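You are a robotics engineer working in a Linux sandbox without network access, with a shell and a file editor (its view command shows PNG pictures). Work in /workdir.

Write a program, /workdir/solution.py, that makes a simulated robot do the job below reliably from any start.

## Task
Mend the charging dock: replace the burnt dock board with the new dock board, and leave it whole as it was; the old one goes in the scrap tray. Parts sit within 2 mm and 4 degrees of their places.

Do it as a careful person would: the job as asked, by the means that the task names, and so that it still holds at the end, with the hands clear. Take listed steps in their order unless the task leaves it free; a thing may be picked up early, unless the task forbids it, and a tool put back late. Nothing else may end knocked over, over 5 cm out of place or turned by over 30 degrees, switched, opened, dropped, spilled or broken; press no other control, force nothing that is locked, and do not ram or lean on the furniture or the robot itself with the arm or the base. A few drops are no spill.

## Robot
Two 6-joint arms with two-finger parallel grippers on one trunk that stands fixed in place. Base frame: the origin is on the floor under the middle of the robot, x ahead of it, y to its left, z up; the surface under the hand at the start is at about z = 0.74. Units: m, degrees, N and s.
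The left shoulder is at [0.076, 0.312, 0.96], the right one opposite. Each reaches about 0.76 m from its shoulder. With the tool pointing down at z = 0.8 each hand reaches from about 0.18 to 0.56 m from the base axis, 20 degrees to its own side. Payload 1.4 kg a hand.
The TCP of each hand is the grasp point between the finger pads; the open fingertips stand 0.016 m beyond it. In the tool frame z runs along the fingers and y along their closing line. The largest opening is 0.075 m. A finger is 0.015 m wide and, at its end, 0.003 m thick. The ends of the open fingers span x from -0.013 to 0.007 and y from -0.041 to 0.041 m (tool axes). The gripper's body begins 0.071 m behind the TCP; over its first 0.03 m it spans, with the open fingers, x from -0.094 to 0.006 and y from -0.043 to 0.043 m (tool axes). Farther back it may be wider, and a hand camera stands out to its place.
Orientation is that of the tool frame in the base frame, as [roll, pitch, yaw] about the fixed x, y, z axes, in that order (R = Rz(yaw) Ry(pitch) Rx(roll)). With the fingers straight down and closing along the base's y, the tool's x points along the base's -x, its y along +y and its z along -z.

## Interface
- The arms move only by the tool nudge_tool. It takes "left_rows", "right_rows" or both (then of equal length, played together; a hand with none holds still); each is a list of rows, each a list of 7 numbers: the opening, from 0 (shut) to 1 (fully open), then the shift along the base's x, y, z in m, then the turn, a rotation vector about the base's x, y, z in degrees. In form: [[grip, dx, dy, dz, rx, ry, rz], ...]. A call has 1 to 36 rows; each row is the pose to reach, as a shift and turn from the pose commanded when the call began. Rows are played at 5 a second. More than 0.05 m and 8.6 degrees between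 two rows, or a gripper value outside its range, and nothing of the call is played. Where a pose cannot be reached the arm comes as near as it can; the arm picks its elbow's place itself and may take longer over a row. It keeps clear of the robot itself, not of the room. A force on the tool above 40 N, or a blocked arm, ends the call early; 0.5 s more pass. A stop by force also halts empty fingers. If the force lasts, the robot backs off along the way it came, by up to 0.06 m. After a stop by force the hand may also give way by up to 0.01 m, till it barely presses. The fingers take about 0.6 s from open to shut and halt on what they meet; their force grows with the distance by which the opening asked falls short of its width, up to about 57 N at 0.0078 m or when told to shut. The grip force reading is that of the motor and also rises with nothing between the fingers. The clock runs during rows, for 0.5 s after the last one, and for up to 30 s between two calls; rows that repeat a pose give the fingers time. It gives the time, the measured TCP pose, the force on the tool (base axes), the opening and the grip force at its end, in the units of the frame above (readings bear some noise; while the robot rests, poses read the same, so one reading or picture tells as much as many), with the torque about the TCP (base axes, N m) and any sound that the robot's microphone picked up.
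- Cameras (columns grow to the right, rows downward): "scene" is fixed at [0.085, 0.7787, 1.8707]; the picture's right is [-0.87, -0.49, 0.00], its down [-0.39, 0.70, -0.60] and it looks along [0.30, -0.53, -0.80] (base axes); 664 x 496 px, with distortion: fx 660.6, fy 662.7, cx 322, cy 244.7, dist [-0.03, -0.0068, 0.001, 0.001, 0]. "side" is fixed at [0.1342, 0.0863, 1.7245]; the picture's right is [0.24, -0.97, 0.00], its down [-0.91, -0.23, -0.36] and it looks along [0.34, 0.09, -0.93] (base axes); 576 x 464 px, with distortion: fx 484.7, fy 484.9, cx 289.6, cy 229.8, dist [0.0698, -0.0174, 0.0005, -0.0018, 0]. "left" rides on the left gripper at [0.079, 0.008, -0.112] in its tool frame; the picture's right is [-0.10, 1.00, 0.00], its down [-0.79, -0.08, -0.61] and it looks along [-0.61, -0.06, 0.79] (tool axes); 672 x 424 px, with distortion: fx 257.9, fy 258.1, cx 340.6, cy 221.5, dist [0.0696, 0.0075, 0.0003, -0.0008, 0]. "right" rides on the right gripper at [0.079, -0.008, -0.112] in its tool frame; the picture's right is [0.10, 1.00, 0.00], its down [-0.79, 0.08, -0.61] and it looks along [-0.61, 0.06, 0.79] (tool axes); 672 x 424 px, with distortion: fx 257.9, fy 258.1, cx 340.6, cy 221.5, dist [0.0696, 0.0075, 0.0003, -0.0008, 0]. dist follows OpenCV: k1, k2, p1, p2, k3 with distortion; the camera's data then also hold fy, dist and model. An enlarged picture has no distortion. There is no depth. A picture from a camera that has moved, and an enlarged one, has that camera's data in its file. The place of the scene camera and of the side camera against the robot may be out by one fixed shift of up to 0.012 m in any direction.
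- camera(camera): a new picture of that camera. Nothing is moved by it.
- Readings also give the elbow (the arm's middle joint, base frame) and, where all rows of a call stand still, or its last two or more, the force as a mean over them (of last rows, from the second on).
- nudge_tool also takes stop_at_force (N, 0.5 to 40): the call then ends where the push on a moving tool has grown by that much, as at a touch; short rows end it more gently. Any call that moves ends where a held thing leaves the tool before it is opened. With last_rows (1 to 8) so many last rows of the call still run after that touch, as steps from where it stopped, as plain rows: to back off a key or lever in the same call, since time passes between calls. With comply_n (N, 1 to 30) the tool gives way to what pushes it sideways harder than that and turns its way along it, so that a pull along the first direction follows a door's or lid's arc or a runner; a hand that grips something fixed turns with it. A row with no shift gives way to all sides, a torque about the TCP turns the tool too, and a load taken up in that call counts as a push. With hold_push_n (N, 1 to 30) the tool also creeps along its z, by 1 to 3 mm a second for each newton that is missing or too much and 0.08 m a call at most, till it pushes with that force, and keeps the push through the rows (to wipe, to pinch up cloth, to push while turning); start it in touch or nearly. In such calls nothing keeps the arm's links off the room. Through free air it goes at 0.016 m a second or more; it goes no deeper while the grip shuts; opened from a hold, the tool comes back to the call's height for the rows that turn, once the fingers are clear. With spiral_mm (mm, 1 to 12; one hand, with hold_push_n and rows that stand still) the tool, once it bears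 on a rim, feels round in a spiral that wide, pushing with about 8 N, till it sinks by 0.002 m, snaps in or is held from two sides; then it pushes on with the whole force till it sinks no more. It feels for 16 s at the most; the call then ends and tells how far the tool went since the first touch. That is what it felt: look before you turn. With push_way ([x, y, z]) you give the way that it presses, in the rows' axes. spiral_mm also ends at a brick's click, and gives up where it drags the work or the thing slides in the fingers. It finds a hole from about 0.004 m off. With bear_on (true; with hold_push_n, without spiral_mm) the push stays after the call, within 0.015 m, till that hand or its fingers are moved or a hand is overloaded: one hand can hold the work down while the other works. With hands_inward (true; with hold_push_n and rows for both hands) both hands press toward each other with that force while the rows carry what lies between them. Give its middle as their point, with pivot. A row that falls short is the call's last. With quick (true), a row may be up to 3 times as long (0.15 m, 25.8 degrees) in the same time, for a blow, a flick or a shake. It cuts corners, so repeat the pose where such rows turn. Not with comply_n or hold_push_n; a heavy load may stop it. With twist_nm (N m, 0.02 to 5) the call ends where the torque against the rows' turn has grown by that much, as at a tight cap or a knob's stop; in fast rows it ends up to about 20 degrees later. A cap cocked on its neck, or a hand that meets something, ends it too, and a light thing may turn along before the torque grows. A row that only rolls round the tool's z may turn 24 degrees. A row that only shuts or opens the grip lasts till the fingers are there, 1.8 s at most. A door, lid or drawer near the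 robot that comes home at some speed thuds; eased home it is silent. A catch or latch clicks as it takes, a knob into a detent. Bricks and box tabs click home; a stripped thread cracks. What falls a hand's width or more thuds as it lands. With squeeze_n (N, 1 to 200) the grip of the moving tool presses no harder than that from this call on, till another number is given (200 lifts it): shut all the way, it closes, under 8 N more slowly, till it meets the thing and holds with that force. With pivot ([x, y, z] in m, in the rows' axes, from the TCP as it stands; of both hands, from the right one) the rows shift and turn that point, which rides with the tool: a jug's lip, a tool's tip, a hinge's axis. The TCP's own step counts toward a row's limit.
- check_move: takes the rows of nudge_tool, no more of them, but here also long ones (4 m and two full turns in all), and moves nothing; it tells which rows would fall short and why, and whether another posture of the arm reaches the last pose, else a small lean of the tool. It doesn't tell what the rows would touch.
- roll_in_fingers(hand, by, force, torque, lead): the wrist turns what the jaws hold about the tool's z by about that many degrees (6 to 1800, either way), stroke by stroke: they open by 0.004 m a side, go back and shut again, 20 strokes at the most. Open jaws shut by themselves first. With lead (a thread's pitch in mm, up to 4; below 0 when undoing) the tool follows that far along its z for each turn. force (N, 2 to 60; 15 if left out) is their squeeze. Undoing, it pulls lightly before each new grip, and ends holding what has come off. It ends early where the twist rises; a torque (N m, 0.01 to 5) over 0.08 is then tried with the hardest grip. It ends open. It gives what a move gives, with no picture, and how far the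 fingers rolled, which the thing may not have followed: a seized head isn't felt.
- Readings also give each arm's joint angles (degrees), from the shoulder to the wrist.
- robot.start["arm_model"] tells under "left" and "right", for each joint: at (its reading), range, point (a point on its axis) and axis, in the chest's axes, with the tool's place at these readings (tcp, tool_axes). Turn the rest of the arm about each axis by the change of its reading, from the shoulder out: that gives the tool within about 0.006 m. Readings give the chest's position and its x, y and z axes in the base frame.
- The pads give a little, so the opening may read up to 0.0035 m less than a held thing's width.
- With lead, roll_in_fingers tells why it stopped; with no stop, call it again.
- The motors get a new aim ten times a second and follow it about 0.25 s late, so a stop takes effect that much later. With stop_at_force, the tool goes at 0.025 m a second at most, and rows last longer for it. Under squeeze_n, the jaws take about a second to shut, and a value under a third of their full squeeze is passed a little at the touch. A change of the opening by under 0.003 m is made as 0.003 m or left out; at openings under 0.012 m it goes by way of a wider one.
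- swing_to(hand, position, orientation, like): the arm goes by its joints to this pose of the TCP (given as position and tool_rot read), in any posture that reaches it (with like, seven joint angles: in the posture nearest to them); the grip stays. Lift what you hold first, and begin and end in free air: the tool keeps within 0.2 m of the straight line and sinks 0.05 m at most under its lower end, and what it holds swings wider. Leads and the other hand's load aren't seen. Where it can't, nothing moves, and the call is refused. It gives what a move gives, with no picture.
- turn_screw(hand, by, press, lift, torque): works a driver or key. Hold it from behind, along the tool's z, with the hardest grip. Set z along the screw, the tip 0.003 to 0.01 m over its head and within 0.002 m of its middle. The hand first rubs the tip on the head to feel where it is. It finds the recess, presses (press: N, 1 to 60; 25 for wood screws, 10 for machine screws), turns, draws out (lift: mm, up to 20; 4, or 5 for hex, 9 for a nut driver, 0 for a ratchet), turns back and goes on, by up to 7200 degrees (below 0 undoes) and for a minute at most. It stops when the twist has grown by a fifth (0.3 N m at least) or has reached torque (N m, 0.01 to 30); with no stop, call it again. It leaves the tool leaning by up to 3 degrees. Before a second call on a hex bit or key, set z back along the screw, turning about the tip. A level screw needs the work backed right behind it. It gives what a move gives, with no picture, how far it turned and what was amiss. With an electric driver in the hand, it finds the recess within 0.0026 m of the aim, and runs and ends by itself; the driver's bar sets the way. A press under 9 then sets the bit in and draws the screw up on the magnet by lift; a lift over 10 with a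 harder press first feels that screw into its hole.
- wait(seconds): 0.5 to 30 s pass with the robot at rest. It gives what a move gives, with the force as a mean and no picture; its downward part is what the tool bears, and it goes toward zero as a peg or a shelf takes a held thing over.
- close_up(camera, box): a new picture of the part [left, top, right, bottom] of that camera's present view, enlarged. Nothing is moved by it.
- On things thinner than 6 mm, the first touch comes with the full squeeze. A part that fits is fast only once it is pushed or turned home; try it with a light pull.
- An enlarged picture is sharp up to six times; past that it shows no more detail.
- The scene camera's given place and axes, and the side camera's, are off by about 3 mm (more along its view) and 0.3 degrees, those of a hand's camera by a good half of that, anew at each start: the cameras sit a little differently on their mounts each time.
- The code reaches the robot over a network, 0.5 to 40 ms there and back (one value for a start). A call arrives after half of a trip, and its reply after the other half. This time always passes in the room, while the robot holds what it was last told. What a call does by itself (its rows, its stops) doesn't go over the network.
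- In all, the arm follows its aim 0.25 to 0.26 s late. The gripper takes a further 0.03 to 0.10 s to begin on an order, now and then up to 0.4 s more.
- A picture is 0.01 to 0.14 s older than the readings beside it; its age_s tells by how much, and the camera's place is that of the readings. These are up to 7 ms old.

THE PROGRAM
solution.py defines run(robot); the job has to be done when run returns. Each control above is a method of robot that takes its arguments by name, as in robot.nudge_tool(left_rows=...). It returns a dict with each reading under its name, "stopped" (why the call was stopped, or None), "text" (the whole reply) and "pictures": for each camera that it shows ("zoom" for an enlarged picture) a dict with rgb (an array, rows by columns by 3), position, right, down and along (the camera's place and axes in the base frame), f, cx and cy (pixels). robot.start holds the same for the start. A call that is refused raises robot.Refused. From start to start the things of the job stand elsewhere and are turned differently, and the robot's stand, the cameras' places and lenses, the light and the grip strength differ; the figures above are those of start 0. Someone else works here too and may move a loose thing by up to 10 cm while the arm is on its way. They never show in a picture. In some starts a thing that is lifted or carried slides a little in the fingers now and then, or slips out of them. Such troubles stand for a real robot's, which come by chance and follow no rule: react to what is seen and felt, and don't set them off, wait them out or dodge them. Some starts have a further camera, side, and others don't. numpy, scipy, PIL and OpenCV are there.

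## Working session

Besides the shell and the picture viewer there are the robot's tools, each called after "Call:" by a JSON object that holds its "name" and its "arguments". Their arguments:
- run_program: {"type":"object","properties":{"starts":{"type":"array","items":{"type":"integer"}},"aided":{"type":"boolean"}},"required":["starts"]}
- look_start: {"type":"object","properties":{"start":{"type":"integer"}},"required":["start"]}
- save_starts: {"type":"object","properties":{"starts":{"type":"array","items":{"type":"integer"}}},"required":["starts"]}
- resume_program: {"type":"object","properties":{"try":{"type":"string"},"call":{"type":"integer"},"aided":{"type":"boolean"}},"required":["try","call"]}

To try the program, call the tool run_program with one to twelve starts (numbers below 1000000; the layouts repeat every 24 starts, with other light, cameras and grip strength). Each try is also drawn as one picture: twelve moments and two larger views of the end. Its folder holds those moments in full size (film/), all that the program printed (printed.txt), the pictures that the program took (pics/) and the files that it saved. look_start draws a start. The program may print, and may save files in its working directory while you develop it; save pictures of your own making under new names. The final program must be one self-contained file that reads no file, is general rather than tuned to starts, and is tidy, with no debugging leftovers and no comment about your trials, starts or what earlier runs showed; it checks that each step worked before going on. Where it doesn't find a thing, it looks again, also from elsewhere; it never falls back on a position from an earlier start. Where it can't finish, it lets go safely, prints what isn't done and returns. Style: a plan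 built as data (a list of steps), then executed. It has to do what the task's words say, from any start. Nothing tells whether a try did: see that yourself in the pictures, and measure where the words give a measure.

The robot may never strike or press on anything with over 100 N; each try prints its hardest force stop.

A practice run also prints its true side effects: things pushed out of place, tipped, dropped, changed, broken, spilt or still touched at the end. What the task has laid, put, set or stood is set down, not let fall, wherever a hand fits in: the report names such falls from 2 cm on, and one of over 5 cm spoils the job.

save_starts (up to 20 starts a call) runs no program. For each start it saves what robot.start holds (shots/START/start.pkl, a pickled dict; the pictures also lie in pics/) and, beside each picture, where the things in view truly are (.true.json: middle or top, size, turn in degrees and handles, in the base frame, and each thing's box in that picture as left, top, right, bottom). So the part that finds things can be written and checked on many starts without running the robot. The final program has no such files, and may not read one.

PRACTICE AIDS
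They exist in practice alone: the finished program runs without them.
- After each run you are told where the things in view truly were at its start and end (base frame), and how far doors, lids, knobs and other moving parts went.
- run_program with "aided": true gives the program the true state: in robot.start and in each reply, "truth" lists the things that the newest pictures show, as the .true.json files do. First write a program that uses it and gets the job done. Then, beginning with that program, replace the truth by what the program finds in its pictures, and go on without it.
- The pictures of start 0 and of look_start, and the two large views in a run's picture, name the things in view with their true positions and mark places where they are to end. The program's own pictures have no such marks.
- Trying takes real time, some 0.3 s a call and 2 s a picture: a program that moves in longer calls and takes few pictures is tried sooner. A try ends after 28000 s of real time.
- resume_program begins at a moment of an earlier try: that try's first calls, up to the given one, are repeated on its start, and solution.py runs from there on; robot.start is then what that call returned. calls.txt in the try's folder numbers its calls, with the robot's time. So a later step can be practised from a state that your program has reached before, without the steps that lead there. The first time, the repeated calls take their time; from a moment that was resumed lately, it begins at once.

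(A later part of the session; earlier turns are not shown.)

Call:
{"name": "run_program", "arguments": {"starts": [50,42,43,44,45,47], "aided": true}}

```text
start 50: the program ran to its end; ended at 2405 s after 791 calls; force stops 1, the hardest at 40 N; side effects: none; picture: runs/025_start50/film.png
truly, at the start (base frame, m): dock base middle [0.48, 0.028, 0.75], turned -97.0 degrees; new dock board middle [0.529, 0.163, 0.754], turned 31.0 degrees; dock cover middle [0.48, 0.028, 0.781], turned -97.0 degrees; burnt dock board middle [0.48, 0.028, 0.759], turned -97.0 degrees; dock scrap top [0.525, -0.22, 0.744], turned -93.0 degrees; rubber stamp middle [0.325, 0.05, 0.779], turned -86.0 degrees; board rest middle [0.505, 0.27, 0.747], turned -86.0 degrees; scrap tray middle [0.525, -0.22, 0.754], turned -93.0 degrees; leaflet middle [0.727, 0.097, 0.873], turned -83.0 degrees
truly, at the end (base frame, m): dock base middle [0.43, -0.017, 0.75], turned -149.0 degrees; new dock board middle [0.529, 0.163, 0.754], turned 31.0 degrees; steel weight middle [0.324, 0.195, 0.749], turned -149.0 degrees; dock cover middle [0.287, -0.169, 0.771], turned -150.0 degrees; burnt dock board middle [0.326, 0.194, 0.754], turned -149.0 degrees; dock scrap top [0.525, -0.22, 0.744], turned -93.0 degrees; board rest middle [0.505, 0.27, 0.747], turned -86.0 degrees; scrap tray middle [0.525, -0.22, 0.754], turned -93.0 degrees; rubber stamp middle [0.325, 0.05, 0.779], turned -86.0 degrees
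(394,-43,3.0 y118.7 t0.0) merit 0.82 q0.53 s1.00 c0.57 (392,-49,37.4 y-54.0 t146.2)
  examine #447 scene burnt board n50 at (424,-3,21.5 y124.3 t117.0) merit 0.74 q0.53 s0.23 c0.49 (426,5,27.7 y33.5 t120.4)
  examine #448 left burnt board n34 at (448,18,25.5 y51.9 t130.0) merit 0.77 q0.51 s0.97 c0.49 (442,13,25.9 y-135.9 t125.7)
  find burnt board False in ['side', 'scene', 'left', 'right'] bar 0.9 t3297
  travel c699 left (420,331,209.8 y-170.1 t170.0) err [ 0.   0.9 -0.2]
  travel c700 right (420,-332,210.1 y170.3 t170.1) err [ 0.3 -1.6  0.1]
  examine #453 side burnt board n46 at (456,-6,3.0 y-61.5 t0.0) merit 0.82 q0.49 s0.96 c0.58 (444,-8,23.8 y-155.1 t125.5)
  examine #454 side burnt board n50 at (394,-43,3.0 y118.6 t0.0) merit 0.79 q0.47 s0.99 c0.59 (395,-54,30.5 y-148.4 t131.4)
  examine #455 scene burnt board n50 at (464,-3,21.5 y-30.5 t129.0) merit 0.83 q0.56 s0.63 c0.48 (453,-7,15.0 y-134.2 t140.9)
  examine #456 scene burnt board n50 at (397,-34,25.5 y-49.0 t130.0) merit 0.80 q0.48 s0.99 c0.57 (389,-14,12.3 y-150.6 t46.1)
  see#456 c708 scene burnt board ok q0.56 s0.63 c0.48 inn [ 15.7   6.    3.  -12.2  -0.1  19.1] sd [ 9.3  9.1  4.9  8.   8.  10. ] (452,-3,18.4 y-133.8 t140.4) err [ 134.2 -201.2   -6.6] 15.2 tt0 [ -34.5   -5.8   14.  -142.3  -14.7   23.8]
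  find burnt board True in ['side', 'scene', 'left', 'right'] bar 0.8 t3374
  leg burnt board right tilt 0 w56 goal False (406,70,18.6 y90.0 t129.0) t3384
  travel c711 left (251,331,229.8 y155.1 t179.8) err [ 0.8  0.7 -0.2]
  fingers c712 right (0.074,) -> 74.1 0.1N
While trying to put the burnt board in the scrap tray: the right hand has met something
  travel c717 right (252,-329,230.6 y-154.6 t179.6) err [1.8 0.6 0.6]
  TRUTH side burnt board [326. 194. 754.] -149.0 0
  TRUTH scene burnt board [326. 194. 754.] -149.0 0
  examine #461 side burnt board n42 at (456,-6,3.0 y-60.6 t0.0) merit 0.73 q0.45 s0.96 c0.54 (453,-10,18.8 y-59.1 t129.5)
  examine #462 side burnt board n50 at (394,-43,3.0 y118.7 t0.0) merit 0.81 q0.50 s0.98 c0.57 (399,-51,25.1 y-148.7 t143.4)
  examine #463 scene burnt board n16 at (710,-269,21.6 y-60.9 t128.9) merit 0.00
  examine #464 scene burnt board n8 at (718,-315,3.0 y1.2 t0.0) merit 0.00
  find burnt board False in ['side', 'scene'] bar 0.95 t3440
Not done: put the burnt board in the scrap tray; seat the new board; seat the weight; seat the cover; press the cover home; put the dock back where it stood; take the hands clear.
calls 723 pics 464 time 3440 cpu 1885

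start 42: the program ran to its end; ended at 915 s after 863 calls; force stops 0; side effects: dock board is still touched; picture: runs/025_start42/film.png
truly, at the start (base frame, m): dock base middle [0.478, 0.03, 0.75], turned -64.0 degrees; new dock board middle [0.632, 0.266, 0.754], turned 105.0 degrees; dock cover middle [0.478, 0.03, 0.781], turned -64.0 degrees; burnt dock board middle [0.478, 0.03, 0.759], turned -64.0 degrees; dock scrap top [0.575, -0.17, 0.744], turned -93.0 degrees; rubber stamp middle [0.375, 0.1, 0.779], turned -86.0 degrees; board rest middle [0.555, 0.32, 0.747], turned -86.0 degrees; scrap tray middle [0.575, -0.17, 0.754], turned -93.0 degrees
truly, at the end (base frame, m): dock base middle [0.367, -0.077, 0.75], turned -46.0 degrees; new dock board middle [0.249, 0.337, 0.945], turned -26.0 degrees; steel weight middle [0.247, 0.336, 0.94], turned -26.0 degrees; dock cover middle [0.26, -0.189, 0.771], turned -60.0 degrees; burnt dock board middle [0.574, -0.17, 0.758], turned -94.0 degrees; dock scrap top [0.575, -0.17, 0.744], turned -93.0 degrees; rubber stamp middle [0.375, 0.1, 0.779], turned -86.0 degrees; board rest middle [0.555, 0.32, 0.747], turned -86.0 degrees; scrap tray middle [0.575, -0.17, 0.754], turned -93.0 degrees
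e False in ['side', 'scene'] bar 0.0 t1368
  examine #463 side base n2 at (367,-73,0.0 y134.0 t0.0) merit 0.00
  examine #464 scene base n2 at (367,-80,0.0 y-45.4 t0.0) merit 0.00
  examine #465 left base n2 at (352,-62,-0.0 y-47.6 t0.0) merit 0.00
  examine #466 left base n2 at (248,322,-0.0 y-114.0 t0.0) merit 0.00
  find base False in ['left', 'right', 'side', 'scene'] bar 0.0 t1378
  examine #471 side base n2 at (367,-73,0.0 y134.0 t0.0) merit 0.00
  examine #472 scene base n2 at (367,-81,0.0 y-43.6 t0.0) merit 0.00
  examine #473 left base n2 at (247,321,0.1 y-113.7 t0.1) merit 0.00
  examine #474 scene base n2 at (351,-39,-0.0 y-114.0 t0.0) merit 0.00
  find base False in ['side', 'scene', 'left', 'right'] bar 0.0 t1389
  travel c808 left (401,204,210.7 y160.0 t175.5) err [1.1 4.  0.7]
  travel c809 right (400,-200,209.4 y-159.9 t174.8) err [-0.  -0.4 -0.6]
  examine #479 side base n2 at (367,-73,-0.0 y134.8 t0.0) merit 0.00
  examine #480 scene base n2 at (368,-81,0.0 y-45.4 t0.0) merit 0.00
  examine #481 right base n2 at (367,-70,-0.0 y136.4 t0.0) merit 0.00
  examine #482 left base n2 at (360,-67,-0.0 y-46.1 t0.0) merit 0.00
  find base False in ['side', 'scene', 'left', 'right'] bar 0.0 t1403
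  travel c818 left (418,331,207.8 y-170.0 t170.4) err [-2.2  0.8 -2.2]
  travel c819 right (419,-329,210.0 y170.2 t169.9) err [-1.1  1.2 -0. ]
  examine #487 side base n2 at (367,-73,0.0 y133.8 t0.0) merit 0.00
  examine #488 scene base n2 at (367,-81,-0.0 y-44.3 t0.0) merit 0.00
  examine #489 left base n2 at (448,335,-0.0 y-77.0 t0.0) merit 0.00
  examine #490 side base n2 at (437,448,0.0 y14.0 t0.0) merit 0.00
  find base False in ['side', 'scene', 'left', 'right'] bar 0.0 t1417
  travel c828 left (361,138,211.3 y130.2 t179.5) err [ 0.9 -2.4  1.3]
  travel c829 right (360,-140,210.1 y-129.8 t179.5) err [-0.5  0.1  0.1]
  examine #495 scene base n2 at (368,-80,-0.0 y-45.7 t0.1) merit 0.00
  examine #496 right base n2 at (366,-71,-0.0 y136.6 t0.0) merit 0.00
  examine #497 left base n2 at (347,131,-0.0 y-113.1 t0.0) merit 0.00
  examine #498 left base n2 at (355,-57,0.0 y131.8 t0.0) merit 0.00
  find base False in ['side', 'scene', 'left', 'right'] bar 0 t1433
  travel c838 left (249,332,231.1 y155.0 t179.7) err [-0.8  2.1  1.1]
  travel c839 right (250,-330,230.7 y-154.7 t180.0) err [ 0.5 -0.4  0.7]
Not done: seat the weight; seat the cover; press the cover home; put the dock back where it stood; take the hands clear.
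calls 839 pics 498 time 1437 cpu 309

start 43: the program ran to its end; ended at 329 s after 228 calls; force stops 0; side effects: none; picture: runs/025_start43/film.png
truly, at the start (base frame, m): dock base middle [0.455, 0.043, 0.75], turned -80.0 degrees; new dock board middle [0.478, 0.274, 0.758], turned 68.0 degrees; dock cover middle [0.455, 0.043, 0.781], turned -80.0 degrees; burnt dock board middle [0.455, 0.043, 0.759], turned -80.0 degrees; dock scrap top [0.525, -0.27, 0.744], turned -93.0 degrees; rubber stamp middle [0.325, 0.0, 0.779], turned -86.0 degrees; board rest middle [0.44, 0.228, 0.747], turned -50.0 degrees; scrap tray middle [0.525, -0.27, 0.754], turned -93.0 degrees
truly, at the end (base frame, m): dock base middle [0.461, 0.038, 0.75], turned -30.0 degrees; new dock board middle [0.478, 0.274, 0.758], turned 68.0 degrees; dock cover middle [0.461, 0.038, 0.782], turned -30.0 degrees; burnt dock board middle [0.461, 0.038, 0.759], turned -29.0 degrees; dock scrap top [0.525, -0.27, 0.744], turned -93.0 degrees; board rest middle [0.44, 0.228, 0.747], turned -50.0 degrees; scrap tray middle [0.525, -0.27, 0.754], turned -93.0 degrees; rubber stamp middle [0.325, 0.0, 0.779], turned -86.0 degrees
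t179.8) err [-0.7  0.1 -0.7]
  examine #97 side base n2 at (452,37,-0.0 y-31.5 t0.0) merit 0.00
  examine #98 scene base n2 at (461,43,0.0 y-30.4 t0.1) merit 0.80 q0.43 s0.57 c0.68 (461,41,0.8 y-31.4 t0.1)
  see#98 c200 scene base ok q0.43 s0.57 c0.68 inn [ 0.9 -1.7  0.8  0.1 -0.2 -1. ] sd [10.7 10.7  3.1  0.3  0.3 10. ] (461,42,0.0 y-31.4 t0.0) err [-0.   3.8  0.2] -1.4 tt0 
  find base True in ['side', 'scene'] bar 0.0 t381
  leg cover left tilt 0 w56 goal True (260,170,0.0 y-30.0 t0.0) t385
  fingers c203 left (0.075,) -> 75.0 0.0N
  travel c204 left (472,52,109.6 y-119.8 t179.6) err [-0.1 -2.8 -0.6]
  see#101 c205 left base NO q0.30 s1.00 c0.88 inn [ -7.7 -16.4  10.8   0.4  -0.4  -1.4] sd [29.5 20.6 13.2  3.5  4.8  3.8] (461,42,0.0 y-31.4 t0.0) err [-0.   3.8  0.2] -1.4 tt0 
While trying to set the cover aside: the base is not seen where it should be
  travel c208 left (252,331,231.3 y155.2 t179.8) err [1.7 0.6 1.3]
  examine #104 side base n2 at (452,36,-0.0 y-31.9 t0.0) merit 0.00
  examine #105 scene base n2 at (462,43,0.0 y-31.2 t0.0) merit 0.80 q0.43 s0.57 c0.68 (461,41,0.6 y-31.4 t0.1)
  see#105 c212 scene base ok q0.43 s0.57 c0.68 inn [ 0.3 -2.1  0.6  0.  -0.1 -0.2] sd [10.6 10.7  2.9  0.3  0.3 10. ] (461,42,0.0 y-31.4 t0.0) err [0.  3.9 0.2] -1.4 tt0 
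  find base True in ['side', 'scene'] bar 0.0 t404
  leg cover left tilt 0 w56 goal True (260,170,0.0 y-30.0 t0.0) t407
  fingers c215 left (0.075,) -> 75.0 0.0N
  travel c216 left (471,56,109.4 y-120.0 t179.3) err [-0.8  0.7 -0.8]
  see#108 c217 left base NO q0.31 s1.00 c0.88 inn [ -7.8 -16.6  10.6   0.4  -0.4  -1.4] sd [31.8 22.5 14.1  4.   5.3  7.2] (461,42,0.0 y-31.4 t0.0) err [0.  3.9 0.2] -1.4 tt0 
While trying to set the cover aside: the base is not seen where it should be
  travel c220 left (252,330,228.2 y154.8 t179.4) err [ 1.7 -0.4 -1.8]
  examine #111 side base n2 at (452,36,-0.0 y-31.9 t0.0) merit 0.00
  examine #112 scene base n2 at (461,43,-0.0 y-30.5 t0.0) merit 0.80 q0.42 s0.58 c0.69 (461,42,0.6 y-31.3 t0.0)
  see#112 c224 scene base ok q0.42 s0.58 c0.69 inn [ 0.5 -1.2  0.6  0.1 -0.  -0.9] sd [10.5 10.6  2.8  0.3  0.3 10. ] (461,42,-0.0 y-31.3 t0.0) err [0.  4.  0.1] -1.3 tt0 
  find base True in ['side', 'scene'] bar 0.0 t428
Not done: set the cover aside; set the weight aside; put the burnt board in the scrap tray; seat the new board; seat the weight; seat the cover; press the cover home; put the dock back where it stood; take the hands clear.
calls 224 pics 112 time 428 cpu 76

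start 44: the program ran to its end; ended at 566 s after 569 calls; force stops 0; side effects: none; picture: runs/025_start44/film.png
truly, at the start (base frame, m): dock base middle [0.443, 0.237, 0.75], turned -114.0 degrees; new dock board middle [0.496, 0.068, 0.754], turned -20.0 degrees; dock cover middle [0.443, 0.237, 0.781], turned -114.0 degrees; burnt dock board middle [0.443, 0.237, 0.759], turned -114.0 degrees; dock scrap top [0.525, -0.12, 0.744], turned -93.0 degrees; rubber stamp middle [0.325, 0.15, 0.779], turned -86.0 degrees; board rest middle [0.505, 0.37, 0.747], turned -86.0 degrees; scrap tray middle [0.525, -0.12, 0.754], turned -93.0 degrees
truly, at the end (base frame, m): dock base middle [0.46, 0.197, 0.75], turned -15.0 degrees; new dock board middle [0.496, 0.068, 0.754], turned -20.0 degrees; dock cover middle [0.46, 0.197, 0.782], turned -15.0 degrees; burnt dock board middle [0.46, 0.196, 0.759], turned -15.0 degrees; dock scrap top [0.525, -0.12, 0.744], turned -93.0 degrees; rubber stamp middle [0.325, 0.15, 0.779], turned -86.0 degrees; board rest middle [0.505, 0.37, 0.747], turned -86.0 degrees; scrap tray middle [0.525, -0.12, 0.754], turned -93.0 degrees
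] bar 0.0 t881
  examine #379 scene base n2 at (462,194,-0.0 y-15.3 t0.0) merit 0.00
  examine #380 side base n2 at (460,193,-0.0 y165.9 t0.1) merit 0.00
  examine #381 left base n2 at (458,202,0.0 y-14.6 t0.0) merit 0.00
  examine #382 right base n2 at (450,196,0.0 y-13.6 t0.0) merit 0.00
  find base False in ['left', 'right', 'side', 'scene'] bar 0.0 t892
  examine #387 scene base n2 at (462,194,0.1 y-15.2 t0.0) merit 0.00
  examine #388 side base n2 at (460,193,-0.0 y166.0 t0.1) merit 0.00
  examine #389 left base n2 at (458,201,-0.0 y-14.7 t0.1) merit 0.00
  examine #390 right base n2 at (449,197,-0.0 y-16.2 t0.1) merit 0.00
  find base False in ['side', 'scene', 'left', 'right'] bar 0.0 t904
  travel c535 left (398,199,211.4 y160.2 t175.2) err [-1.7 -1.5  1.4]
  travel c536 right (398,-200,210.2 y-159.9 t175.5) err [-1.9  0.2  0.2]
  examine #395 scene base n2 at (462,194,0.0 y-15.3 t0.0) merit 0.00
  examine #396 left base n2 at (462,201,-0.1 y-14.2 t0.0) merit 0.00
  examine #397 right base n2 at (456,183,-0.0 y160.6 t0.1) merit 0.00
  examine #398 side base n2 at (458,197,-0.0 y-4.6 t0.0) merit 0.00
  find base False in ['side', 'scene', 'left', 'right'] bar 0.0 t918
  travel c545 left (419,329,212.8 y-170.3 t170.0) err [-1.  -1.4  2.8]
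  travel c546 right (420,-330,208.6 y170.2 t170.0) err [-0.2 -0.1 -1.4]
  examine #403 side base n2 at (460,193,0.0 y165.9 t0.1) merit 0.00
  examine #404 left base n2 at (463,194,-0.0 y165.3 t0.1) merit 0.00
  examine #405 scene base n2 at (427,175,-0.0 y73.2 t0.0) merit 0.00
  examine #406 left base n2 at (413,206,-0.0 y164.2 t0.1) merit 0.00
  find base False in ['side', 'scene', 'left', 'right'] bar 0.0 t933
  travel c555 left (361,141,209.4 y130.0 t179.8) err [ 1.4  1.  -0.6]
  travel c556 right (359,-138,209.1 y-130.2 t179.5) err [-0.6  1.9 -0.9]
  examine #411 scene base n2 at (462,194,-0.0 y-15.5 t0.1) merit 0.00
  examine #412 left base n2 at (462,203,0.0 y-15.5 t0.0) merit 0.00
  examine #413 side base n2 at (462,191,-0.0 y165.3 t0.0) merit 0.00
  find base False in ['side', 'scene', 'left', 'right'] bar 0 t948
  travel c564 left (249,329,230.6 y154.9 t179.7) err [-1.2 -0.8  0.6]
  travel c565 right (251,-332,229.2 y-154.9 t179.7) err [ 1.1 -1.8 -0.8]
Not done: set the cover aside; set the weight aside; put the burnt board in the scrap tray; seat the new board; seat the weight; seat the cover; press the cover home; put the dock back where it stood; take the hands clear.
calls 565 pics 413 time 951 cpu 242

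start 45: the program ran to its end; ended at 512 s after 433 calls; force stops 0; side effects: none; picture: runs/025_start45/film.png
truly, at the start (base frame, m): dock base middle [0.493, -0.085, 0.75], turned -74.0 degrees; new dock board middle [0.488, 0.132, 0.754], turned 85.0 degrees; dock cover middle [0.493, -0.085, 0.781], turned -74.0 degrees; burnt dock board middle [0.493, -0.085, 0.759], turned -74.0 degrees; dock scrap top [0.575, -0.32, 0.744], turned -93.0 degrees; rubber stamp middle [0.375, -0.05, 0.779], turned -86.0 degrees; board rest middle [0.555, 0.17, 0.747], turned -86.0 degrees; scrap tray middle [0.575, -0.32, 0.754], turned -93.0 degrees
truly, at the end (base frame, m): dock base middle [0.49, -0.148, 0.75], turned -151.0 degrees; new dock board middle [0.49, -0.148, 0.759], turned -151.0 degrees; steel weight middle [0.545, -0.128, 0.758], turned -152.0 degrees; dock cover middle [0.319, -0.253, 0.771], turned -151.0 degrees; burnt dock board middle [0.578, -0.317, 0.758], turned -78.0 degrees; dock scrap top [0.575, -0.32, 0.744], turned -93.0 degrees; rubber stamp middle [0.375, -0.05, 0.779], turned -86.0 degrees; scrap tray middle [0.575, -0.32, 0.754], turned -93.0 degrees; board rest middle [0.555, 0.17, 0.747], turned -86.0 degrees
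 1.2 0.9 0.5 0.4 0.4] (280,67,0.1 y-149.5 t0.0) err [-7.   1.6  0.1] 0.5 tt0 
  settle c351 right (281,67,36.8 y-149.4 t err [ 0.6 -0.5  0.9] 0.2 F[-1.5, -0.9, -0.6]
  see#136 c352 right weight ok q0.76 s1.00 c0.87 inn [-0.4  1.   0.1 -0.  -0.  -0.2] sd [1.6 1.2 0.9 0.5 0.4 0.3] (280,67,0.1 y-149.5 t0.0) err [-6.8  1.5  0.1] 0.5 tt0 
  settle c353 right (281,68,17.2 y-149.6 t err [ 0.3  0.9 -0.7] 0.3 F[-1.1, 0.0, 0.9]
  see#137 c354 right weight ok q0.77 s1.00 c0.80 inn [ 0.1  0.2  0.1 -0.   0.  -0.1] sd [1.5 1.2 0.9 0.4 0.4 0.3] (280,66,0.1 y-149.5 t0.0) err [-6.8  1.4  0.1] 0.5 tt0 
  fingers c355 right (0.0, 200) -> 41.6 55.0N
  settle c356 right (281,67,25.1 y-149.4 t err [ 0.5 -0.3 -1.2] 0.2 F[-0.2, 0.6, -2.2]
  settle c358 right (281,68,39.7 y-149.3 t err [0.7 0.5 1.4] 0.3 F[-0.2, 0.0, -2.3]
  settle c360 right (281,67,55.3 y-149.3 t err [0.7 0.2 1. ] 0.3 F[1.2, 1.3, -2.8]
  see#138 c361 right weight ok q0.71 s0.81 c0.72 inn [ 0.2 -0.6  0.1 -0.1  0.2  0.1] sd [1.8 1.8 1.8 2.3 2.2 2.2] (281,67,39.1 y-149.4 t0.5) err [-7.5  2.   1.1] -0.4 tt0 
  leg weight right tilt 0 w42 goal True (488,-143,11.4 y-150.7 t0.0) t632
DROP 6 weight over row 1 high 58
While trying to seat the weight: a move was stopped (injected drop)
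  travel c367 right (249,-331,222.8 y-154.9 t179.4) err [-0.8 -0.6 -7.2]
  TRUTH side weight [ 545. -128.  758.] -152.0 18
  TRUTH scene weight [ 545. -128.  758.] -152.0 18
  examine #141 side weight n28 at (547,-123,0.0 y-149.7 t0.1) merit 1.41 q0.94 s0.83 c0.89 (544,-123,8.4 y-152.2 t17.4)
  see#141 c370 side weight ok q0.94 s0.83 c0.89 inn [  3.1  -0.9   8.4  -0.3 -17.4  -2.5] sd [ 9.1  9.4  5.7  8.   8.  10. ] (545,-124,0.7 y-152.2 t17.3) err [  1.    4.8 -13.4] -0.2 tt18 
  find weight True in ['side', 'scene'] bar 0.95 t661
While trying to seat the weight: no hand can get at the weight
While trying to seat the weight: no hand can get at the weight
While trying to seat the weight: no hand can get at the weight
While trying to seat the weight: no hand can get at the weight
While trying to seat the weight: no hand can get at the weight
While trying to seat the weight: no hand can get at the weight
While trying to seat the weight: no hand can get at the weight
While trying to seat the weight: no hand can get at the weight
While trying to seat the weight: no hand can get at the weight
Not done: seat the weight; seat the cover; press the cover home; put the dock back where it stood; take the hands clear.
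calls 417 pics 179 time 715 cpu 125

start 47: the program ran to its end; ended at 959 s after 727 calls; force stops 0; side effects: none; picture: runs/025_start47/film.png
truly, at the start (base frame, m): dock base middle [0.493, 0.144, 0.75], turned -102.0 degrees; new dock board middle [0.483, 0.391, 0.758], turned 42.0 degrees; dock cover middle [0.493, 0.144, 0.781], turned -102.0 degrees; burnt dock board middle [0.493, 0.144, 0.759], turned -102.0 degrees; dock scrap top [0.575, -0.17, 0.744], turned -93.0 degrees; rubber stamp middle [0.375, 0.1, 0.779], turned -86.0 degrees; board rest middle [0.52, 0.354, 0.747], turned -115.0 degrees; scrap tray middle [0.575, -0.17, 0.754], turned -93.0 degrees
truly, at the end (base frame, m): dock base middle [0.437, 0.183, 0.75], turned -60.0 degrees; new dock board middle [0.437, 0.183, 0.759], turned -60.0 degrees; steel weight middle [0.438, 0.182, 0.755], turned -60.0 degrees; dock cover middle [0.314, 0.342, 0.763], turned 30.0 degrees; burnt dock board middle [0.577, -0.176, 0.758], turned -138.0 degrees; dock scrap top [0.575, -0.17, 0.744], turned -93.0 degrees; rubber stamp middle [0.375, 0.1, 0.779], turned -86.0 degrees; board rest middle [0.52, 0.354, 0.747], turned -115.0 degrees; scrap tray middle [0.575, -0.17, 0.754], turned -93.0 degrees
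UTH scene cover [314. 342. 763.] 30.0 106
  examine #248 scene cover n4 at (324,320,31.3 y30.0 t106.0) merit 1.17 q0.68 s1.00 c0.92 (324,321,30.9 y29.9 t105.6)
  see#248 c633 scene cover ok q0.68 s1.00 c0.92 inn [-0.2 -0.   1.3  0.4  0.1 -0.1] sd [ 9.1  9.4  4.4  8.   8.  10. ] (324,321,30.4 y29.9 t105.6) err [-5.2  4.5 -0.9] -0.1 tt106 
  find cover True in ['side', 'scene'] bar 0.95 t1127
  leg cover left tilt 0 w56 goal True (301,349,7.1 y30.0 t14.1) t1128
  fingers c634 left (0.075,) -> 74.9 0.1N
While trying to seat the cover: the left hand has met something
  travel c638 left (249,330,230.2 y154.9 t179.8) err [-0.5  0.2  0.2]
  leg cover left tilt 0 w56 goal True (301,349,7.1 y30.0 t14.1) t1140
  fingers c643 left (0.075,) -> 74.9 0.0N
While trying to seat the cover: the left hand has met something
  travel c647 left (251,331,230.0 y154.5 t179.3) err [1.3 0.5 0. ]
  leg cover left tilt 0 w56 goal True (301,349,7.1 y30.0 t14.1) t1152
  fingers c652 left (0.075,) -> 74.9 0.1N
While trying to seat the cover: the left hand has met something
  travel c656 left (250,331,230.1 y154.6 t179.6) err [-0.   0.8  0.1]
  leg cover left tilt 0 w56 goal True (301,349,7.1 y30.0 t14.1) t1163
  fingers c661 left (0.075,) -> 74.9 0.0N
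While trying to seat the cover: the left hand has met something
  travel c665 left (250,331,229.9 y155.4 t179.6) err [-0.1  0.9 -0.1]
  leg cover left tilt 0 w56 goal True (301,349,7.1 y30.0 t14.1) t1175
  fingers c670 left (0.075,) -> 74.9 0.0N
While trying to seat the cover: the left hand has met something
  travel c674 left (249,330,229.4 y154.8 t179.6) err [-0.9  0.2 -0.6]
  leg cover left tilt 0 w56 goal True (301,349,7.1 y30.0 t14.1) t1185
  fingers c679 left (0.075,) -> 74.9 0.1N
While trying to seat the cover: the left hand has met something
  travel c683 left (250,331,229.1 y154.8 t179.2) err [-0.3  0.6 -0.9]
  leg cover left tilt 0 w56 goal True (301,349,7.1 y30.0 t14.1) t1197
  fingers c688 left (0.075,) -> 74.9 0.1N
While trying to seat the cover: the left hand has met something
  travel c692 left (250,331,228.9 y154.8 t179.6) err [-0.2  0.6 -1.1]
  leg cover left tilt 0 w56 goal True (301,349,7.1 y30.0 t14.1) t1208
  fingers c697 left (0.075,) -> 74.9 0.1N
While trying to seat the cover: the left hand has met something
  travel c701 left (250,330,229.6 y155.1 t179.5) err [ 0.2  0.1 -0.4]
Not done: seat the cover; press the cover home; put the dock back where it stood; take the hands clear.
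calls 703 pics 278 time 1216 cpu 278
```

```bash
cd /workdir; for s in 43 44; do echo "== $s"; grep -v "settle\|bear\|fingers\|mount" runs/025_start$s/printed.txt | sed -n '/DROP 1/,$p' | cut -c1-210 | head -42; done
```

```text
== 43
DROP 1 cover over row 2 high 16
While trying to set the cover aside: a move was stopped (injected drop)
  travel c109 left (251,329,231.4 y155.0 t179.8) err [ 0.5 -0.9  1.4]
  TRUTH side cover [461.  38. 782.] -30.0 0
  TRUTH scene cover [461.  38. 782.] -30.0 0
  examine #45 side cover n33 at (457,42,0.0 y-28.9 t0.0) merit 1.38 q0.89 s0.73 c0.93 (458,40,7.5 y-29.8 t0.6)
  see#45 c112 side cover ok q0.89 s0.73 c0.93 inn [ 1.2 -1.2  7.5 -0.2  0.5 -0.9] sd [ 9.2  9.5  6.7  8.   8.  10. ] (458,41,0.3 y-29.8 t0.6) err [ -3.    3.  -10.9] 0.2 tt0 [ 1.6  3.5 -9.9 -0.3  0.5  1.2]
  find cover True in ['side', 'scene'] bar 0.95 t195
  leg cover left tilt 0 w56 goal True (260,170,0.0 y-30.0 t0.0) t201
  travel c116 left (463,50,110.7 y-119.9 t179.2) err [-0.7 -0.1  0.4]
  see#48 c117 left base NO q0.27 s1.00 c0.83 inn [-4.8 -0.7  1.5  1.   0.9  0.2] sd [11.1  7.7  4.9  1.3  1.8  2.1] (454,39,0.0 y-30.9 t0.0) err [-6.5  0.9  0.2] -0.9 tt0 
While trying to set the cover aside: the base is not seen where it should be
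  travel c120 left (250,330,229.5 y155.0 t179.5) err [-0.1  0.3 -0.5]
  examine #51 side base n2 at (459,43,0.0 y148.8 t0.0) merit 0.00
  find base False in ['side', 'scene'] bar 0.0 t215
  examine #54 side base n2 at (459,43,0.0 y148.8 t0.0) merit 0.00
  examine #55 right base n2 at (462,29,0.1 y-32.0 t0.0) merit 0.70 q0.46 s0.55 c0.52 (466,25,6.4 y147.9 t2.0)
  see#55 c127 right base ok q0.46 s0.55 c0.52 inn [-5.   1.8  6.3  1.9  0.6 -0.1] sd [18.9 13.6 10.3  1.3  1.6 10.1] (468,36,0.1 y147.6 t0.2) err [ 6.8 -2.   0.2] 177.6 tt0 
  find base True in ['left', 'right', 'side', 'scene'] bar 0.0 t224
  leg cover left tilt 0 w56 goal True (260,170,0.0 y150.0 t0.0) t227
  travel c131 left (461,27,110.0 y-120.9 t179.4) err [ 2.8  1.3 -0.4]
  see#58 c132 left base NO q0.27 s0.97 c0.69 inn [11.1  6.4 12.  -0.2 -0.7 -0.3] sd [16.5 11.2  6.8  1.8  2.5  2.2] (468,36,0.1 y147.6 t0.2) err [ 6.8 -2.   0.2] 177.6 tt0 
While trying to set the cover aside: the base is not seen where it should be
  travel c135 left (250,328,230.2 y155.2 t179.8) err [-0.2 -2.2  0.2]
  examine #61 side base n2 at (452,36,-0.0 y-31.9 t0.0) merit 0.00
  examine #62 scene base n2 at (456,31,0.0 y-31.4 t0.0) merit 0.80 q0.55 s0.33 c0.55 (458,32,-3.0 y-31.3 t0.5)
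  see#62 c139 scene base ok q0.55 s0.33 c0.55 inn [ 0.6  1.7 -3.  -0.1 -0.4  0.1] sd [12.2 11.9  6.1  0.4  0.4 10. ] (456,32,0.0 y-31.3 t0.1) err [-5.4 -6.2  0.2] -1.3 tt0 
  find base True in ['side', 'scene'] bar 0.0 t248
  leg cover left tilt 0 w56 goal True (260,170,0.0 y-30.0 t0.0) t251
  travel c143 left (465,44,110.4 y-120.0 t179.4) err [-1.3 -1.1  0.2]
  see#65 c144 left base NO q0.29 s1.00 c0.88 inn [-8.2 -4.8 10.8  0.4 -0.3 -1.5] sd [19.1 14.   8.2  2.2  3.   2.4] (456,32,0.0 y-31.3 t0.1) err [-5.4 -6.2  0.2] -1.3 tt0 
While trying to set the cover aside: the base is not seen where it should be
  travel c147 left (252,330,231.6 y155.2 t179.6) err [1.5 0.2 1.6]
  examine #68 side base n2 at (452,36,-0.0 y-31.8 t0.0) merit 0.00
  examine #69 scene base n2 at (478,66,0.0 y149.9 t0.1) merit 0.86 q0.55 s0.33 c0.55 (456,33,-2.0 y-31.3 t0.2)
  see#69 c151 scene base ok q0.55 s0.33 c0.55 inn [ -2.3 -38.9  -2.   -0.1  -0.3  -1.3] sd [11.5 11.4  4.8  0.3  0.3 10. ] (461,40,-0.0 y-31.3 t0.0) err [-0.4  2.   0.1] -1.3 tt0 
  find base True in ['side', 'scene'] bar 0.0 t274
  leg cover left tilt 0 w56 goal True (260,170,0.0 y-30.0 t0.0) t278
  travel c155 left (471,52,108.5 y-120.0 t179.7) err [-0.5 -0.9 -1.7]
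  see#72 c156 left base NO q0.27 s1.00 c0.89 inn [ -8.6 -14.    9.6   0.2  -0.4  -1.6] sd [21.4 15.4  9.4  2.5  3.4  2.8] (461,40,-0.0 y-31.3 t0.0) err [-0.4  2.   0.1] -1.3 tt0 
While trying to set the cover aside: the base is not seen where it should be
  travel c159 left (250,332,229.7 y155.1 t179.5) err [ 0.5  1.7 -0.3]
== 44
DROP 1 cover over row 1 high 17
While trying to set the cover aside: a move was stopped (injected drop)
  travel c110 left (249,327,230.9 y155.1 t179.6) err [-1.2 -2.9  0.9]
  TRUTH side cover [460. 197. 782.] -15.0 0
  TRUTH scene cover [460. 197. 782.] -15.0 0
  examine #46 scene cover n30 at (463,189,0.0 y166.1 t0.0) merit 1.33 q0.83 s0.59 c0.95 (460,194,9.1 y-15.1 t0.4)
  see#46 c113 scene cover ok q0.83 s0.59 c0.95 inn [-3.9  4.1  9.  -0.4  0.1 -1.1] sd [ 9.5  9.8  5.9  8.   8.  10. ] (462,188,1.1 y-15.1 t0.4) err [  2.2  -8.7 -10.1] -0.1 tt0 [ 4.4 -7.7 -9.1 -0.3  0.1 -0.1]
  find cover True in ['side', 'scene'] bar 0.95 t193
  leg cover left tilt 0 w56 goal True (280,290,0.0 y0.0 t0.0) t200
  travel c117 left (466,200,112.4 y-105.2 t179.5) err [1.2 1.1 1.4]
  see#49 c118 left base NO q0.26 s1.00 c0.71 inn [-3.4  7.1  3.7  2.1  0.5 -0. ] sd [11.2  7.5  4.4  1.3  1.8  2.1] (460,197,-0.0 y-15.0 t0.0) err [-0.1 -0.3  0.1] 0.0 tt0 
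While trying to set the cover aside: the base is not seen where it should be
  travel c121 left (251,330,230.5 y155.2 t179.6) err [ 1.5 -0.1  0.5]
  examine #52 scene base n2 at (462,194,0.0 y-15.2 t0.0) merit 0.00
  examine #53 side base n2 at (460,193,-0.0 y166.2 t0.0) merit 0.00
  find base False in ['side', 'scene'] bar 0.0 t216
  examine #56 scene base n2 at (462,194,0.0 y-15.2 t0.0) merit 0.00
  examine #57 side base n2 at (460,193,-0.0 y166.2 t0.0) merit 0.00
  examine #58 left base n2 at (459,202,-0.0 y-15.1 t0.1) merit 0.00
  examine #59 right base n2 at (450,196,-0.0 y1.7 t0.1) merit 0.00
  find base False in ['left', 'right', 'side', 'scene'] bar 0.0 t229
  examine #64 scene base n2 at (462,194,0.0 y-15.1 t0.1) merit 0.00
  examine #65 side base n2 at (460,193,-0.0 y166.2 t0.0) merit 0.00
  examine #66 left base n2 at (459,202,0.0 y-15.1 t0.1) merit 0.00
  examine #67 right base n2 at (450,196,0.0 y1.2 t0.0) merit 0.00
  find base False in ['side', 'scene', 'left', 'right'] bar 0.0 t244
  travel c140 left (400,201,208.6 y160.3 t175.5) err [-0.4  1.2 -1.4]
  travel c141 right (399,-197,209.8 y-159.8 t175.1) err [-0.8  3.2 -0.2]
  examine #72 scene base n2 at (462,194,-0.0 y-15.2 t0.1) merit 0.00
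  examine #73 right base n2 at (458,183,-0.1 y160.5 t0.1) merit 0.00
  examine #74 side base n2 at (457,198,0.0 y-7.6 t0.0) merit 0.00
  examine #75 left base n2 at (462,179,0.0 y-178.8 t0.0) merit 0.00
  find base False in ['side', 'scene', 'left', 'right'] bar 0.0 t262
  travel c150 left (421,331,209.9 y-170.3 t170.2) err [ 0.7  0.7 -0.1]
  travel c151 right (419,-332,211.6 y170.3 t169.6) err [-1.  -2.4  1.6]
  examine #80 side base n2 at (460,192,-0.0 y166.1 t0.0) merit 0.00
  examine #81 left base n2 at (463,191,0.0 y165.3 t0.0) merit 0.00
  examine #82 scene base n2 at (434,191,0.0 y72.3 t0.0) merit 0.00
  find base False in ['side', 'scene', 'left', 'right'] bar 0.0 t280
  travel c159 left (361,138,211.1 y130.1 t179.7) err [ 1.1 -1.6  1.1]
  travel c160 right (363,-139,209.3 y-130.1 t179.5) err [ 3.   0.7 -0.7]
  examine #87 scene base n2 at (462,194,0.0 y-15.4 t0.0) merit 0.00
```

```bash
cd /workdir && for s in 50 42 45 47; do echo "== $s"; grep "DROP\|STEP\|While\|TRUTH side\|find .*True\|examine.*merit [01]\.[0-9][1-9]" runs/025_start$s/printed.txt | sed -n '/DROP 1/,$p' | grep -v "injected" | cut -c1-150 | head -48; done
```

```text
== 50
DROP 1 cover over row 1 high 18
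DROP 2 cover over row 2 high 20
  TRUTH side cover [429. -22. 785.] -149.0 10
  examine #45 side cover n35 at (429,-17,0.0 y30.1 t0.0) merit 1.19 q0.70 s1.00 c0.93 (424,-21,25.8 y-149.2 t10.1)
  find cover True in ['side', 'scene'] bar 0.95 t198
STEP set the weight aside c141 t239
DROP 3 weight over row 1 high 21
  TRUTH side weight [429. -13. 755.] -150.0 0
  examine #63 side weight n28 at (430,-5,0.0 y-154.3 t0.1) merit 1.19 q0.73 s0.96 c0.86 (424,-16,-1.2 y-150.2 t1.9)
  find weight True in ['side', 'scene'] bar 0.95 t296
DROP 4 weight over row 1 high 21
  TRUTH side weight [430. -12. 755.] -150.0 0
  examine #72 side weight n28 at (428,-8,0.1 y-153.6 t0.0) merit 1.19 q0.73 s0.93 c0.85 (424,-18,0.1 y-150.1 t1.8)
  find weight True in ['side', 'scene'] bar 0.95 t355
While trying to set the weight aside: a move was stopped (stopped in row 5 (left hand): the held thing left the tool; the commanded pose is now the me
STEP put the burnt board in the scrap tray c243 t449
While trying to put the burnt board in the scrap tray: the burnt board is not seen where it should be
  TRUTH side burnt board [326. 194. 754.] -149.0 0
  examine #102 side burnt board n42 at (456,-7,3.0 y-62.2 t0.0) merit 0.79 q0.48 s0.96 c0.62 (453,-10,19.4 y-59.2 t135.9)
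  examine #103 side burnt board n54 at (393,-43,3.0 y118.8 t0.0) merit 0.79 q0.49 s0.98 c0.58 (395,-53,22.8 y-67.5 t135.0)
  examine #107 side burnt board n42 at (456,-7,3.0 y-62.2 t0.0) merit 0.74 q0.44 s0.94 c0.59 (457,-8,21.9 y120.9 t113.0)
  examine #115 side burnt board n54 at (393,-43,3.0 y118.6 t0.0) merit 0.79 q0.47 s0.99 c0.58 (394,-54,30.6 y-148.4 t131.2)
  examine #121 side burnt board n46 at (456,-7,3.0 y-62.3 t0.0) merit 0.76 q0.47 s0.96 c0.58 (453,-10,21.7 y120.8 t121.6)
  examine #122 side burnt board n54 at (393,-43,3.0 y117.9 t0.0) merit 0.75 q0.45 s0.98 c0.61 (396,-54,25.7 y-68.2 t132.8)
  examine #123 scene burnt board n38 at (423,-6,21.6 y134.7 t117.0) merit 0.78 q0.51 s0.46 c0.49 (423,1,17.3 y-150.5 t2.4)
  examine #124 left burnt board n34 at (453,11,21.6 y-10.7 t129.0) merit 0.64 q0.43 s0.99 c0.40 (439,33,20.0 y141.5 t128.4)
  examine #129 side burnt board n42 at (456,-7,3.0 y-62.0 t0.0) merit 0.79 q0.47 s0.96 c0.64 (453,-10,18.7 y-59.2 t135.9)
  examine #130 side burnt board n50 at (393,-43,3.0 y117.3 t0.0) merit 0.79 q0.47 s0.98 c0.59 (395,-54,26.9 y-148.4 t130.9)
  examine #131 scene burnt board n54 at (462,-3,21.6 y-29.5 t129.0) merit 0.84 q0.58 s0.59 c0.47 (450,-8,12.7 y-133.4 t140.1)
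  examine #132 scene burnt board n46 at (399,-51,3.0 y119.8 t0.0) merit 0.82 q0.58 s0.97 c0.41 (403,-22,26.6 y-151.8 t133.5)
  find burnt board True in ['side', 'scene', 'left', 'right'] bar 0.8 t777
While trying to put the burnt board in the scrap tray: a move was stopped (stopped in row 14 (right hand): the force on the tool passed its limit at 4
  TRUTH side burnt board [326. 194. 754.] -149.0 0
  examine #139 side burnt board n42 at (456,-7,3.0 y-62.3 t0.0) merit 0.82 q0.49 s0.96 c0.63 (453,-10,20.5 y-59.1 t135.9)
  examine #140 side burnt board n50 at (393,-44,3.0 y119.5 t0.0) merit 0.78 q0.47 s0.98 c0.58 (391,-36,43.9 y-150.1 t131.5)
  TRUTH side burnt board [326. 194. 754.] -149.0 0
  examine #144 side burnt board n42 at (456,-7,3.0 y-62.4 t0.0) merit 0.77 q0.46 s0.96 c0.61 (454,-10,11.4 y-58.0 t129.2)
  examine #145 side burnt board n50 at (393,-44,3.0 y119.2 t0.0) merit 0.79 q0.47 s0.99 c0.58 (395,-54,28.8 y-148.4 t131.3)
  examine #150 side burnt board n42 at (456,-7,3.0 y-62.4 t0.0) merit 0.69 q0.44 s0.96 c0.49 (452,-11,22.3 y-59.1 t126.7)
  examine #151 side burnt board n50 at (393,-44,3.0 y119.2 t0.0) merit 0.76 q0.45 s0.98 c0.56 (391,-35,43.1 y-150.0 t127.4)
  examine #158 side burnt board n42 at (456,-7,3.0 y-61.7 t0.1) merit 0.75 q0.46 s0.96 c0.56 (452,-11,19.8 y-59.0 t129.4)
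  examine #159 side burnt board n50 at (393,-43,3.0 y118.8 t0.1) merit 0.81 q0.48 s0.99 c0.59 (397,-53,26.5 y-148.6 t139.4)
  examine #167 side burnt board n54 at (393,-43,3.0 y117.8 t0.0) merit 0.78 q0.50 s0.84 c0.54 (384,-52,39.2 y-59.3 t132.5)
  examine #168 scene burnt board n50 at (426,-2,21.5 y126.5 t117.0) merit 0.78 q0.52 s0.92 c0.49 (426,23,27.5 y-66.9 t133.7)
  examine #174 scene burnt board n50 at (391,-31,21.5 y-71.3 t117.0) merit 0.74 q0.48 s0.84 c0.58 (407,-21,25.5 y25.5 t115.5)
  examine #176 side burnt board n54 at (393,-43,3.0 y117.9 t0.0) merit 0.79 q0.47 s0.98 c0.59 (395,-54,29.5 y-148.4 t131.3)
  examine #177 scene burnt board n50 at (462,-2,21.6 y-32.6 t129.0) merit 0.86 q0.59 s0.58 c0.48 (451,-7,13.4 y-134.2 t141.0)
  find burnt board True in ['side', 'scene', 'left', 'right'] bar 0.8 t1107
== 42
DROP 1 cover over row 3 high 43
  TRUTH side cover [ 320. -115.  777.] -51.0 14
  examine #46 scene cover n29 at (326,-116,-0.0 y129.2 t0.1) merit 1.31 q0.80 s0.80 c0.95 (327,-111,6.9 y-50.9 t13.6)
  find cover True in ['side', 'scene'] bar 0.95 t206
DROP 2 cover away row 1 high 27
STEP set the weight aside c161 t266
DROP 3 weight over row 8 high 39
  TRUTH side weight [321.  -9. 752.] -65.0 9
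  examine #70 side weight n28 at (317,-6,-0.0 y-65.1 t0.0) merit 1.28 q0.82 s0.86 c0.87 (318,-7,-6.4 y-65.2 t8.3)
  find weight True in ['side', 'scene'] bar 0.95 t321
DROP 4 weight away row 2 high 26
  TRUTH side weight [321.  -9. 752.] -65.0 9
  examine #79 side weight n28 at (318,-6,-0.0 y-64.5 t0.0) merit 1.29 q0.83 s0.85 c0.87 (319,-7,-4.2 y-65.1 t8.4)
  find weight True in ['side', 'scene'] bar 0.95 t373
STEP put the burnt board in the scrap tray c239 t413
STEP seat the new board c269 t454
DROP 5 new board away row 4 high 36
  TRUTH side new board [604. 220. 754.] 117.0 0
  find new board True in ['side', 'scene'] bar 0.95 t519
STEP seat the weight c335 t585
DROP 6 weight over row 2 high 40
  TRUTH side weight [368. -29. 752.] -47.0 23
  examine #133 scene weight n30 at (365,-36,0.0 y-44.6 t0.0) merit 1.18 q0.75 s1.00 c0.81 (370,-31,8.8 y-46.1 t21.6)
  find weight True in ['side', 'scene'] bar 0.95 t646
DROP 7 weight over row 2 high 16
  TRUTH side weight [246. 341. 926.] -26.0 4
  examine #148 scene weight n28 at (366,-67,0.0 y-44.5 t0.0) merit 0.95 q0.60 s1.00 c0.65 (365,-73,25.6 y-70.8 t43.3)
  examine #150 side weight n2 at (236,460,0.0 y-26.2 t0.0) merit 0.78 q0.54 s0.42 c0.44 (236,455,-0.8 y-24.2 t8.0)
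  find weight True in ['side', 'scene'] bar 0.95 t748
While trying to seat the weight: the base is not seen where it should be
While trying to seat the weight: the base cannot be found
While trying to seat the weight: the base cannot be found
While trying to seat the weight: the base cannot be found
While trying to seat the weight: the base cannot be found
While trying to seat the weight: the base cannot be found
While trying to seat the weight: the base cannot be found
While trying to seat the weight: the base cannot be found
== 45
DROP 1 weight over row 2 high 23
  TRUTH side weight [ 490. -148.  755.] -151.0 0
  examine #54 scene weight n28 at (503,-151,0.0 y-147.9 t0.1) merit 1.28 q0.81 s0.89 c0.88 (488,-145,11.0 y-151.6 t0.9)
  find weight True in ['side', 'scene'] bar 0.95 t224
DROP 2 weight over row 2 high 22
  TRUTH side weight [ 490. -148.  755.] -151.0 0
  examine #63 scene weight n28 at (476,-143,0.0 y30.3 t0.0) merit 1.33 q0.85 s0.88 c0.88 (489,-142,11.8 y-150.8 t0.3)
  find weight True in ['side', 'scene'] bar 0.95 t278
STEP put the burnt board in the scrap tray c182 t330
DROP 3 burnt board away row 3 high 43
STEP seat the new board c225 t414
DROP 4 new board over row 1 high 34
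DROP 5 new board over row 1 high 30
  TRUTH side new board [ 490. -148.  759.] -150.0 0
  examine #116 scene new board n62 at (467,-122,25.5 y-20.2 t130.0) merit 1.14 q0.72 s0.92 c0.79 (489,-144,3.9 y-150.6 t0.5)
  find new board True in ['side', 'scene'] bar 0.95 t548
STEP seat the weight c343 t610
DROP 6 weight over row 1 high 58
  TRUTH side weight [ 545. -128.  758.] -152.0 18
  examine #141 side weight n28 at (547,-123,0.0 y-149.7 t0.1) merit 1.41 q0.94 s0.83 c0.89 (544,-123,8.4 y-152.2 t17.4)
  find weight True in ['side', 'scene'] bar 0.95 t661
While trying to seat the weight: no hand can get at the weight
While trying to seat the weight: no hand can get at the weight
While trying to seat the weight: no hand can get at the weight
While trying to seat the weight: no hand can get at the weight
While trying to seat the weight: no hand can get at the weight
While trying to seat the weight: no hand can get at the weight
While trying to seat the weight: no hand can get at the weight
While trying to seat the weight: no hand can get at the weight
While trying to seat the weight: no hand can get at the weight
== 47
DROP 1 base away row 2 high 23
  examine #27 scene base n2 at (489,153,-0.0 y-101.6 t0.0) merit 1.26 q0.76 s1.00 c0.93 (489,151,-4.8 y-102.0 t0.1)
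  find base True in ['side', 'scene'] bar 0.0 t79
STEP pull the cover off c74 t128
STEP set the cover aside c120 t219
STEP set the weight aside c134 t242
STEP put the burnt board in the scrap tray c158 t289
DROP 2 burnt board over row 1 high 22
  TRUTH side burnt board [437. 180. 759.] -60.0 0
  examine #76 scene burnt board n62 at (446,200,21.6 y-49.8 t129.0) merit 0.91 q0.52 s0.75 c0.73 (432,189,3.9 y-60.6 t0.2)
  examine #77 scene burnt board n46 at (403,230,25.5 y-178.7 t130.0) merit 0.92 q0.53 s0.87 c0.74 (432,186,0.6 y-60.2 t0.3)
  examine #79 side burnt board n54 at (422,207,3.0 y29.7 t0.1) merit 1.01 q0.58 s1.00 c0.81 (438,175,-0.8 y-60.3 t1.6)
  find burnt board True in ['side', 'scene'] bar 0.95 t415
DROP 3 burnt board over row 8 high 39
  TRUTH side burnt board [492. 122. 762.] -33.0 17
  examine #91 side burnt board n66 at (486,127,3.0 y-30.2 t0.0) merit 1.12 q0.66 s0.79 c0.87 (484,128,9.6 y-33.5 t16.1)
  find burnt board True in ['side', 'scene'] bar 0.95 t498
STEP seat the new board c242 t551
DROP 4 new board over row 2 high 35
DROP 5 new board over row 2 high 34
  TRUTH side new board [436. 180. 759.] -60.0 0
  examine #120 scene new board n78 at (443,200,21.6 y-46.0 t129.0) merit 1.01 q0.59 s0.75 c0.79 (431,184,2.2 y-60.5 t0.1)
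  examine #121 scene new board n34 at (405,224,21.5 y103.8 t129.0) merit 0.98 q0.55 s0.95 c0.80 (431,183,1.1 y-60.4 t0.2)
  examine #122 side new board n62 at (414,215,3.0 y27.9 t0.0) merit 1.05 q0.59 s1.00 c0.86 (432,184,2.6 y-60.1 t1.5)
  examine #123 scene new board n34 at (446,155,3.0 y33.2 t0.0) merit 1.03 q0.60 s0.95 c0.80 (431,183,0.9 y-60.3 t0.2)
  find new board True in ['side', 'scene'] bar 0.95 t706
STEP seat the weight c321 t743
DROP 6 weight over row 3 high 17
DROP 7 weight over row 1 high 32
  TRUTH side weight [448. 181. 762.] -56.0 13
  examine #156 scene weight n28 at (449,169,0.0 y-60.6 t0.1) merit 1.24 q0.77 s0.90 c0.89 (442,183,13.7 y-56.0 t13.1)
  find weight True in ['side', 'scene'] bar 0.95 t815
While trying to seat the weight: the weight does not go into its seat
STEP seat the cover c559 t1031
DROP 8 cover over row 1 high 33
DROP 9 cover over row 2 high 32
  TRUTH side cover [504. 224. 763.] -57.0 106
  find cover True in ['side', 'scene'] bar 0.95 t1078
  TRUTH side cover [314. 342. 763.] 30.0 106
  examine #248 scene cover n4 at (324,320,31.3 y30.0 t106.0) merit 1.17 q0.68 s1.00 c0.92 (324,321,30.9 y29.9 t105.6)
  find cover True in ['side', 'scene'] bar 0.95 t1127
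While trying to seat the cover: the left hand has met something
While trying to seat the cover: the left hand has met something
While trying to seat the cover: the left hand has met something
While trying to seat the cover: the left hand has met something
While trying to seat the cover: the left hand has met something
While trying to seat the cover: the left hand has met something
While trying to seat the cover: the left hand has met something
```

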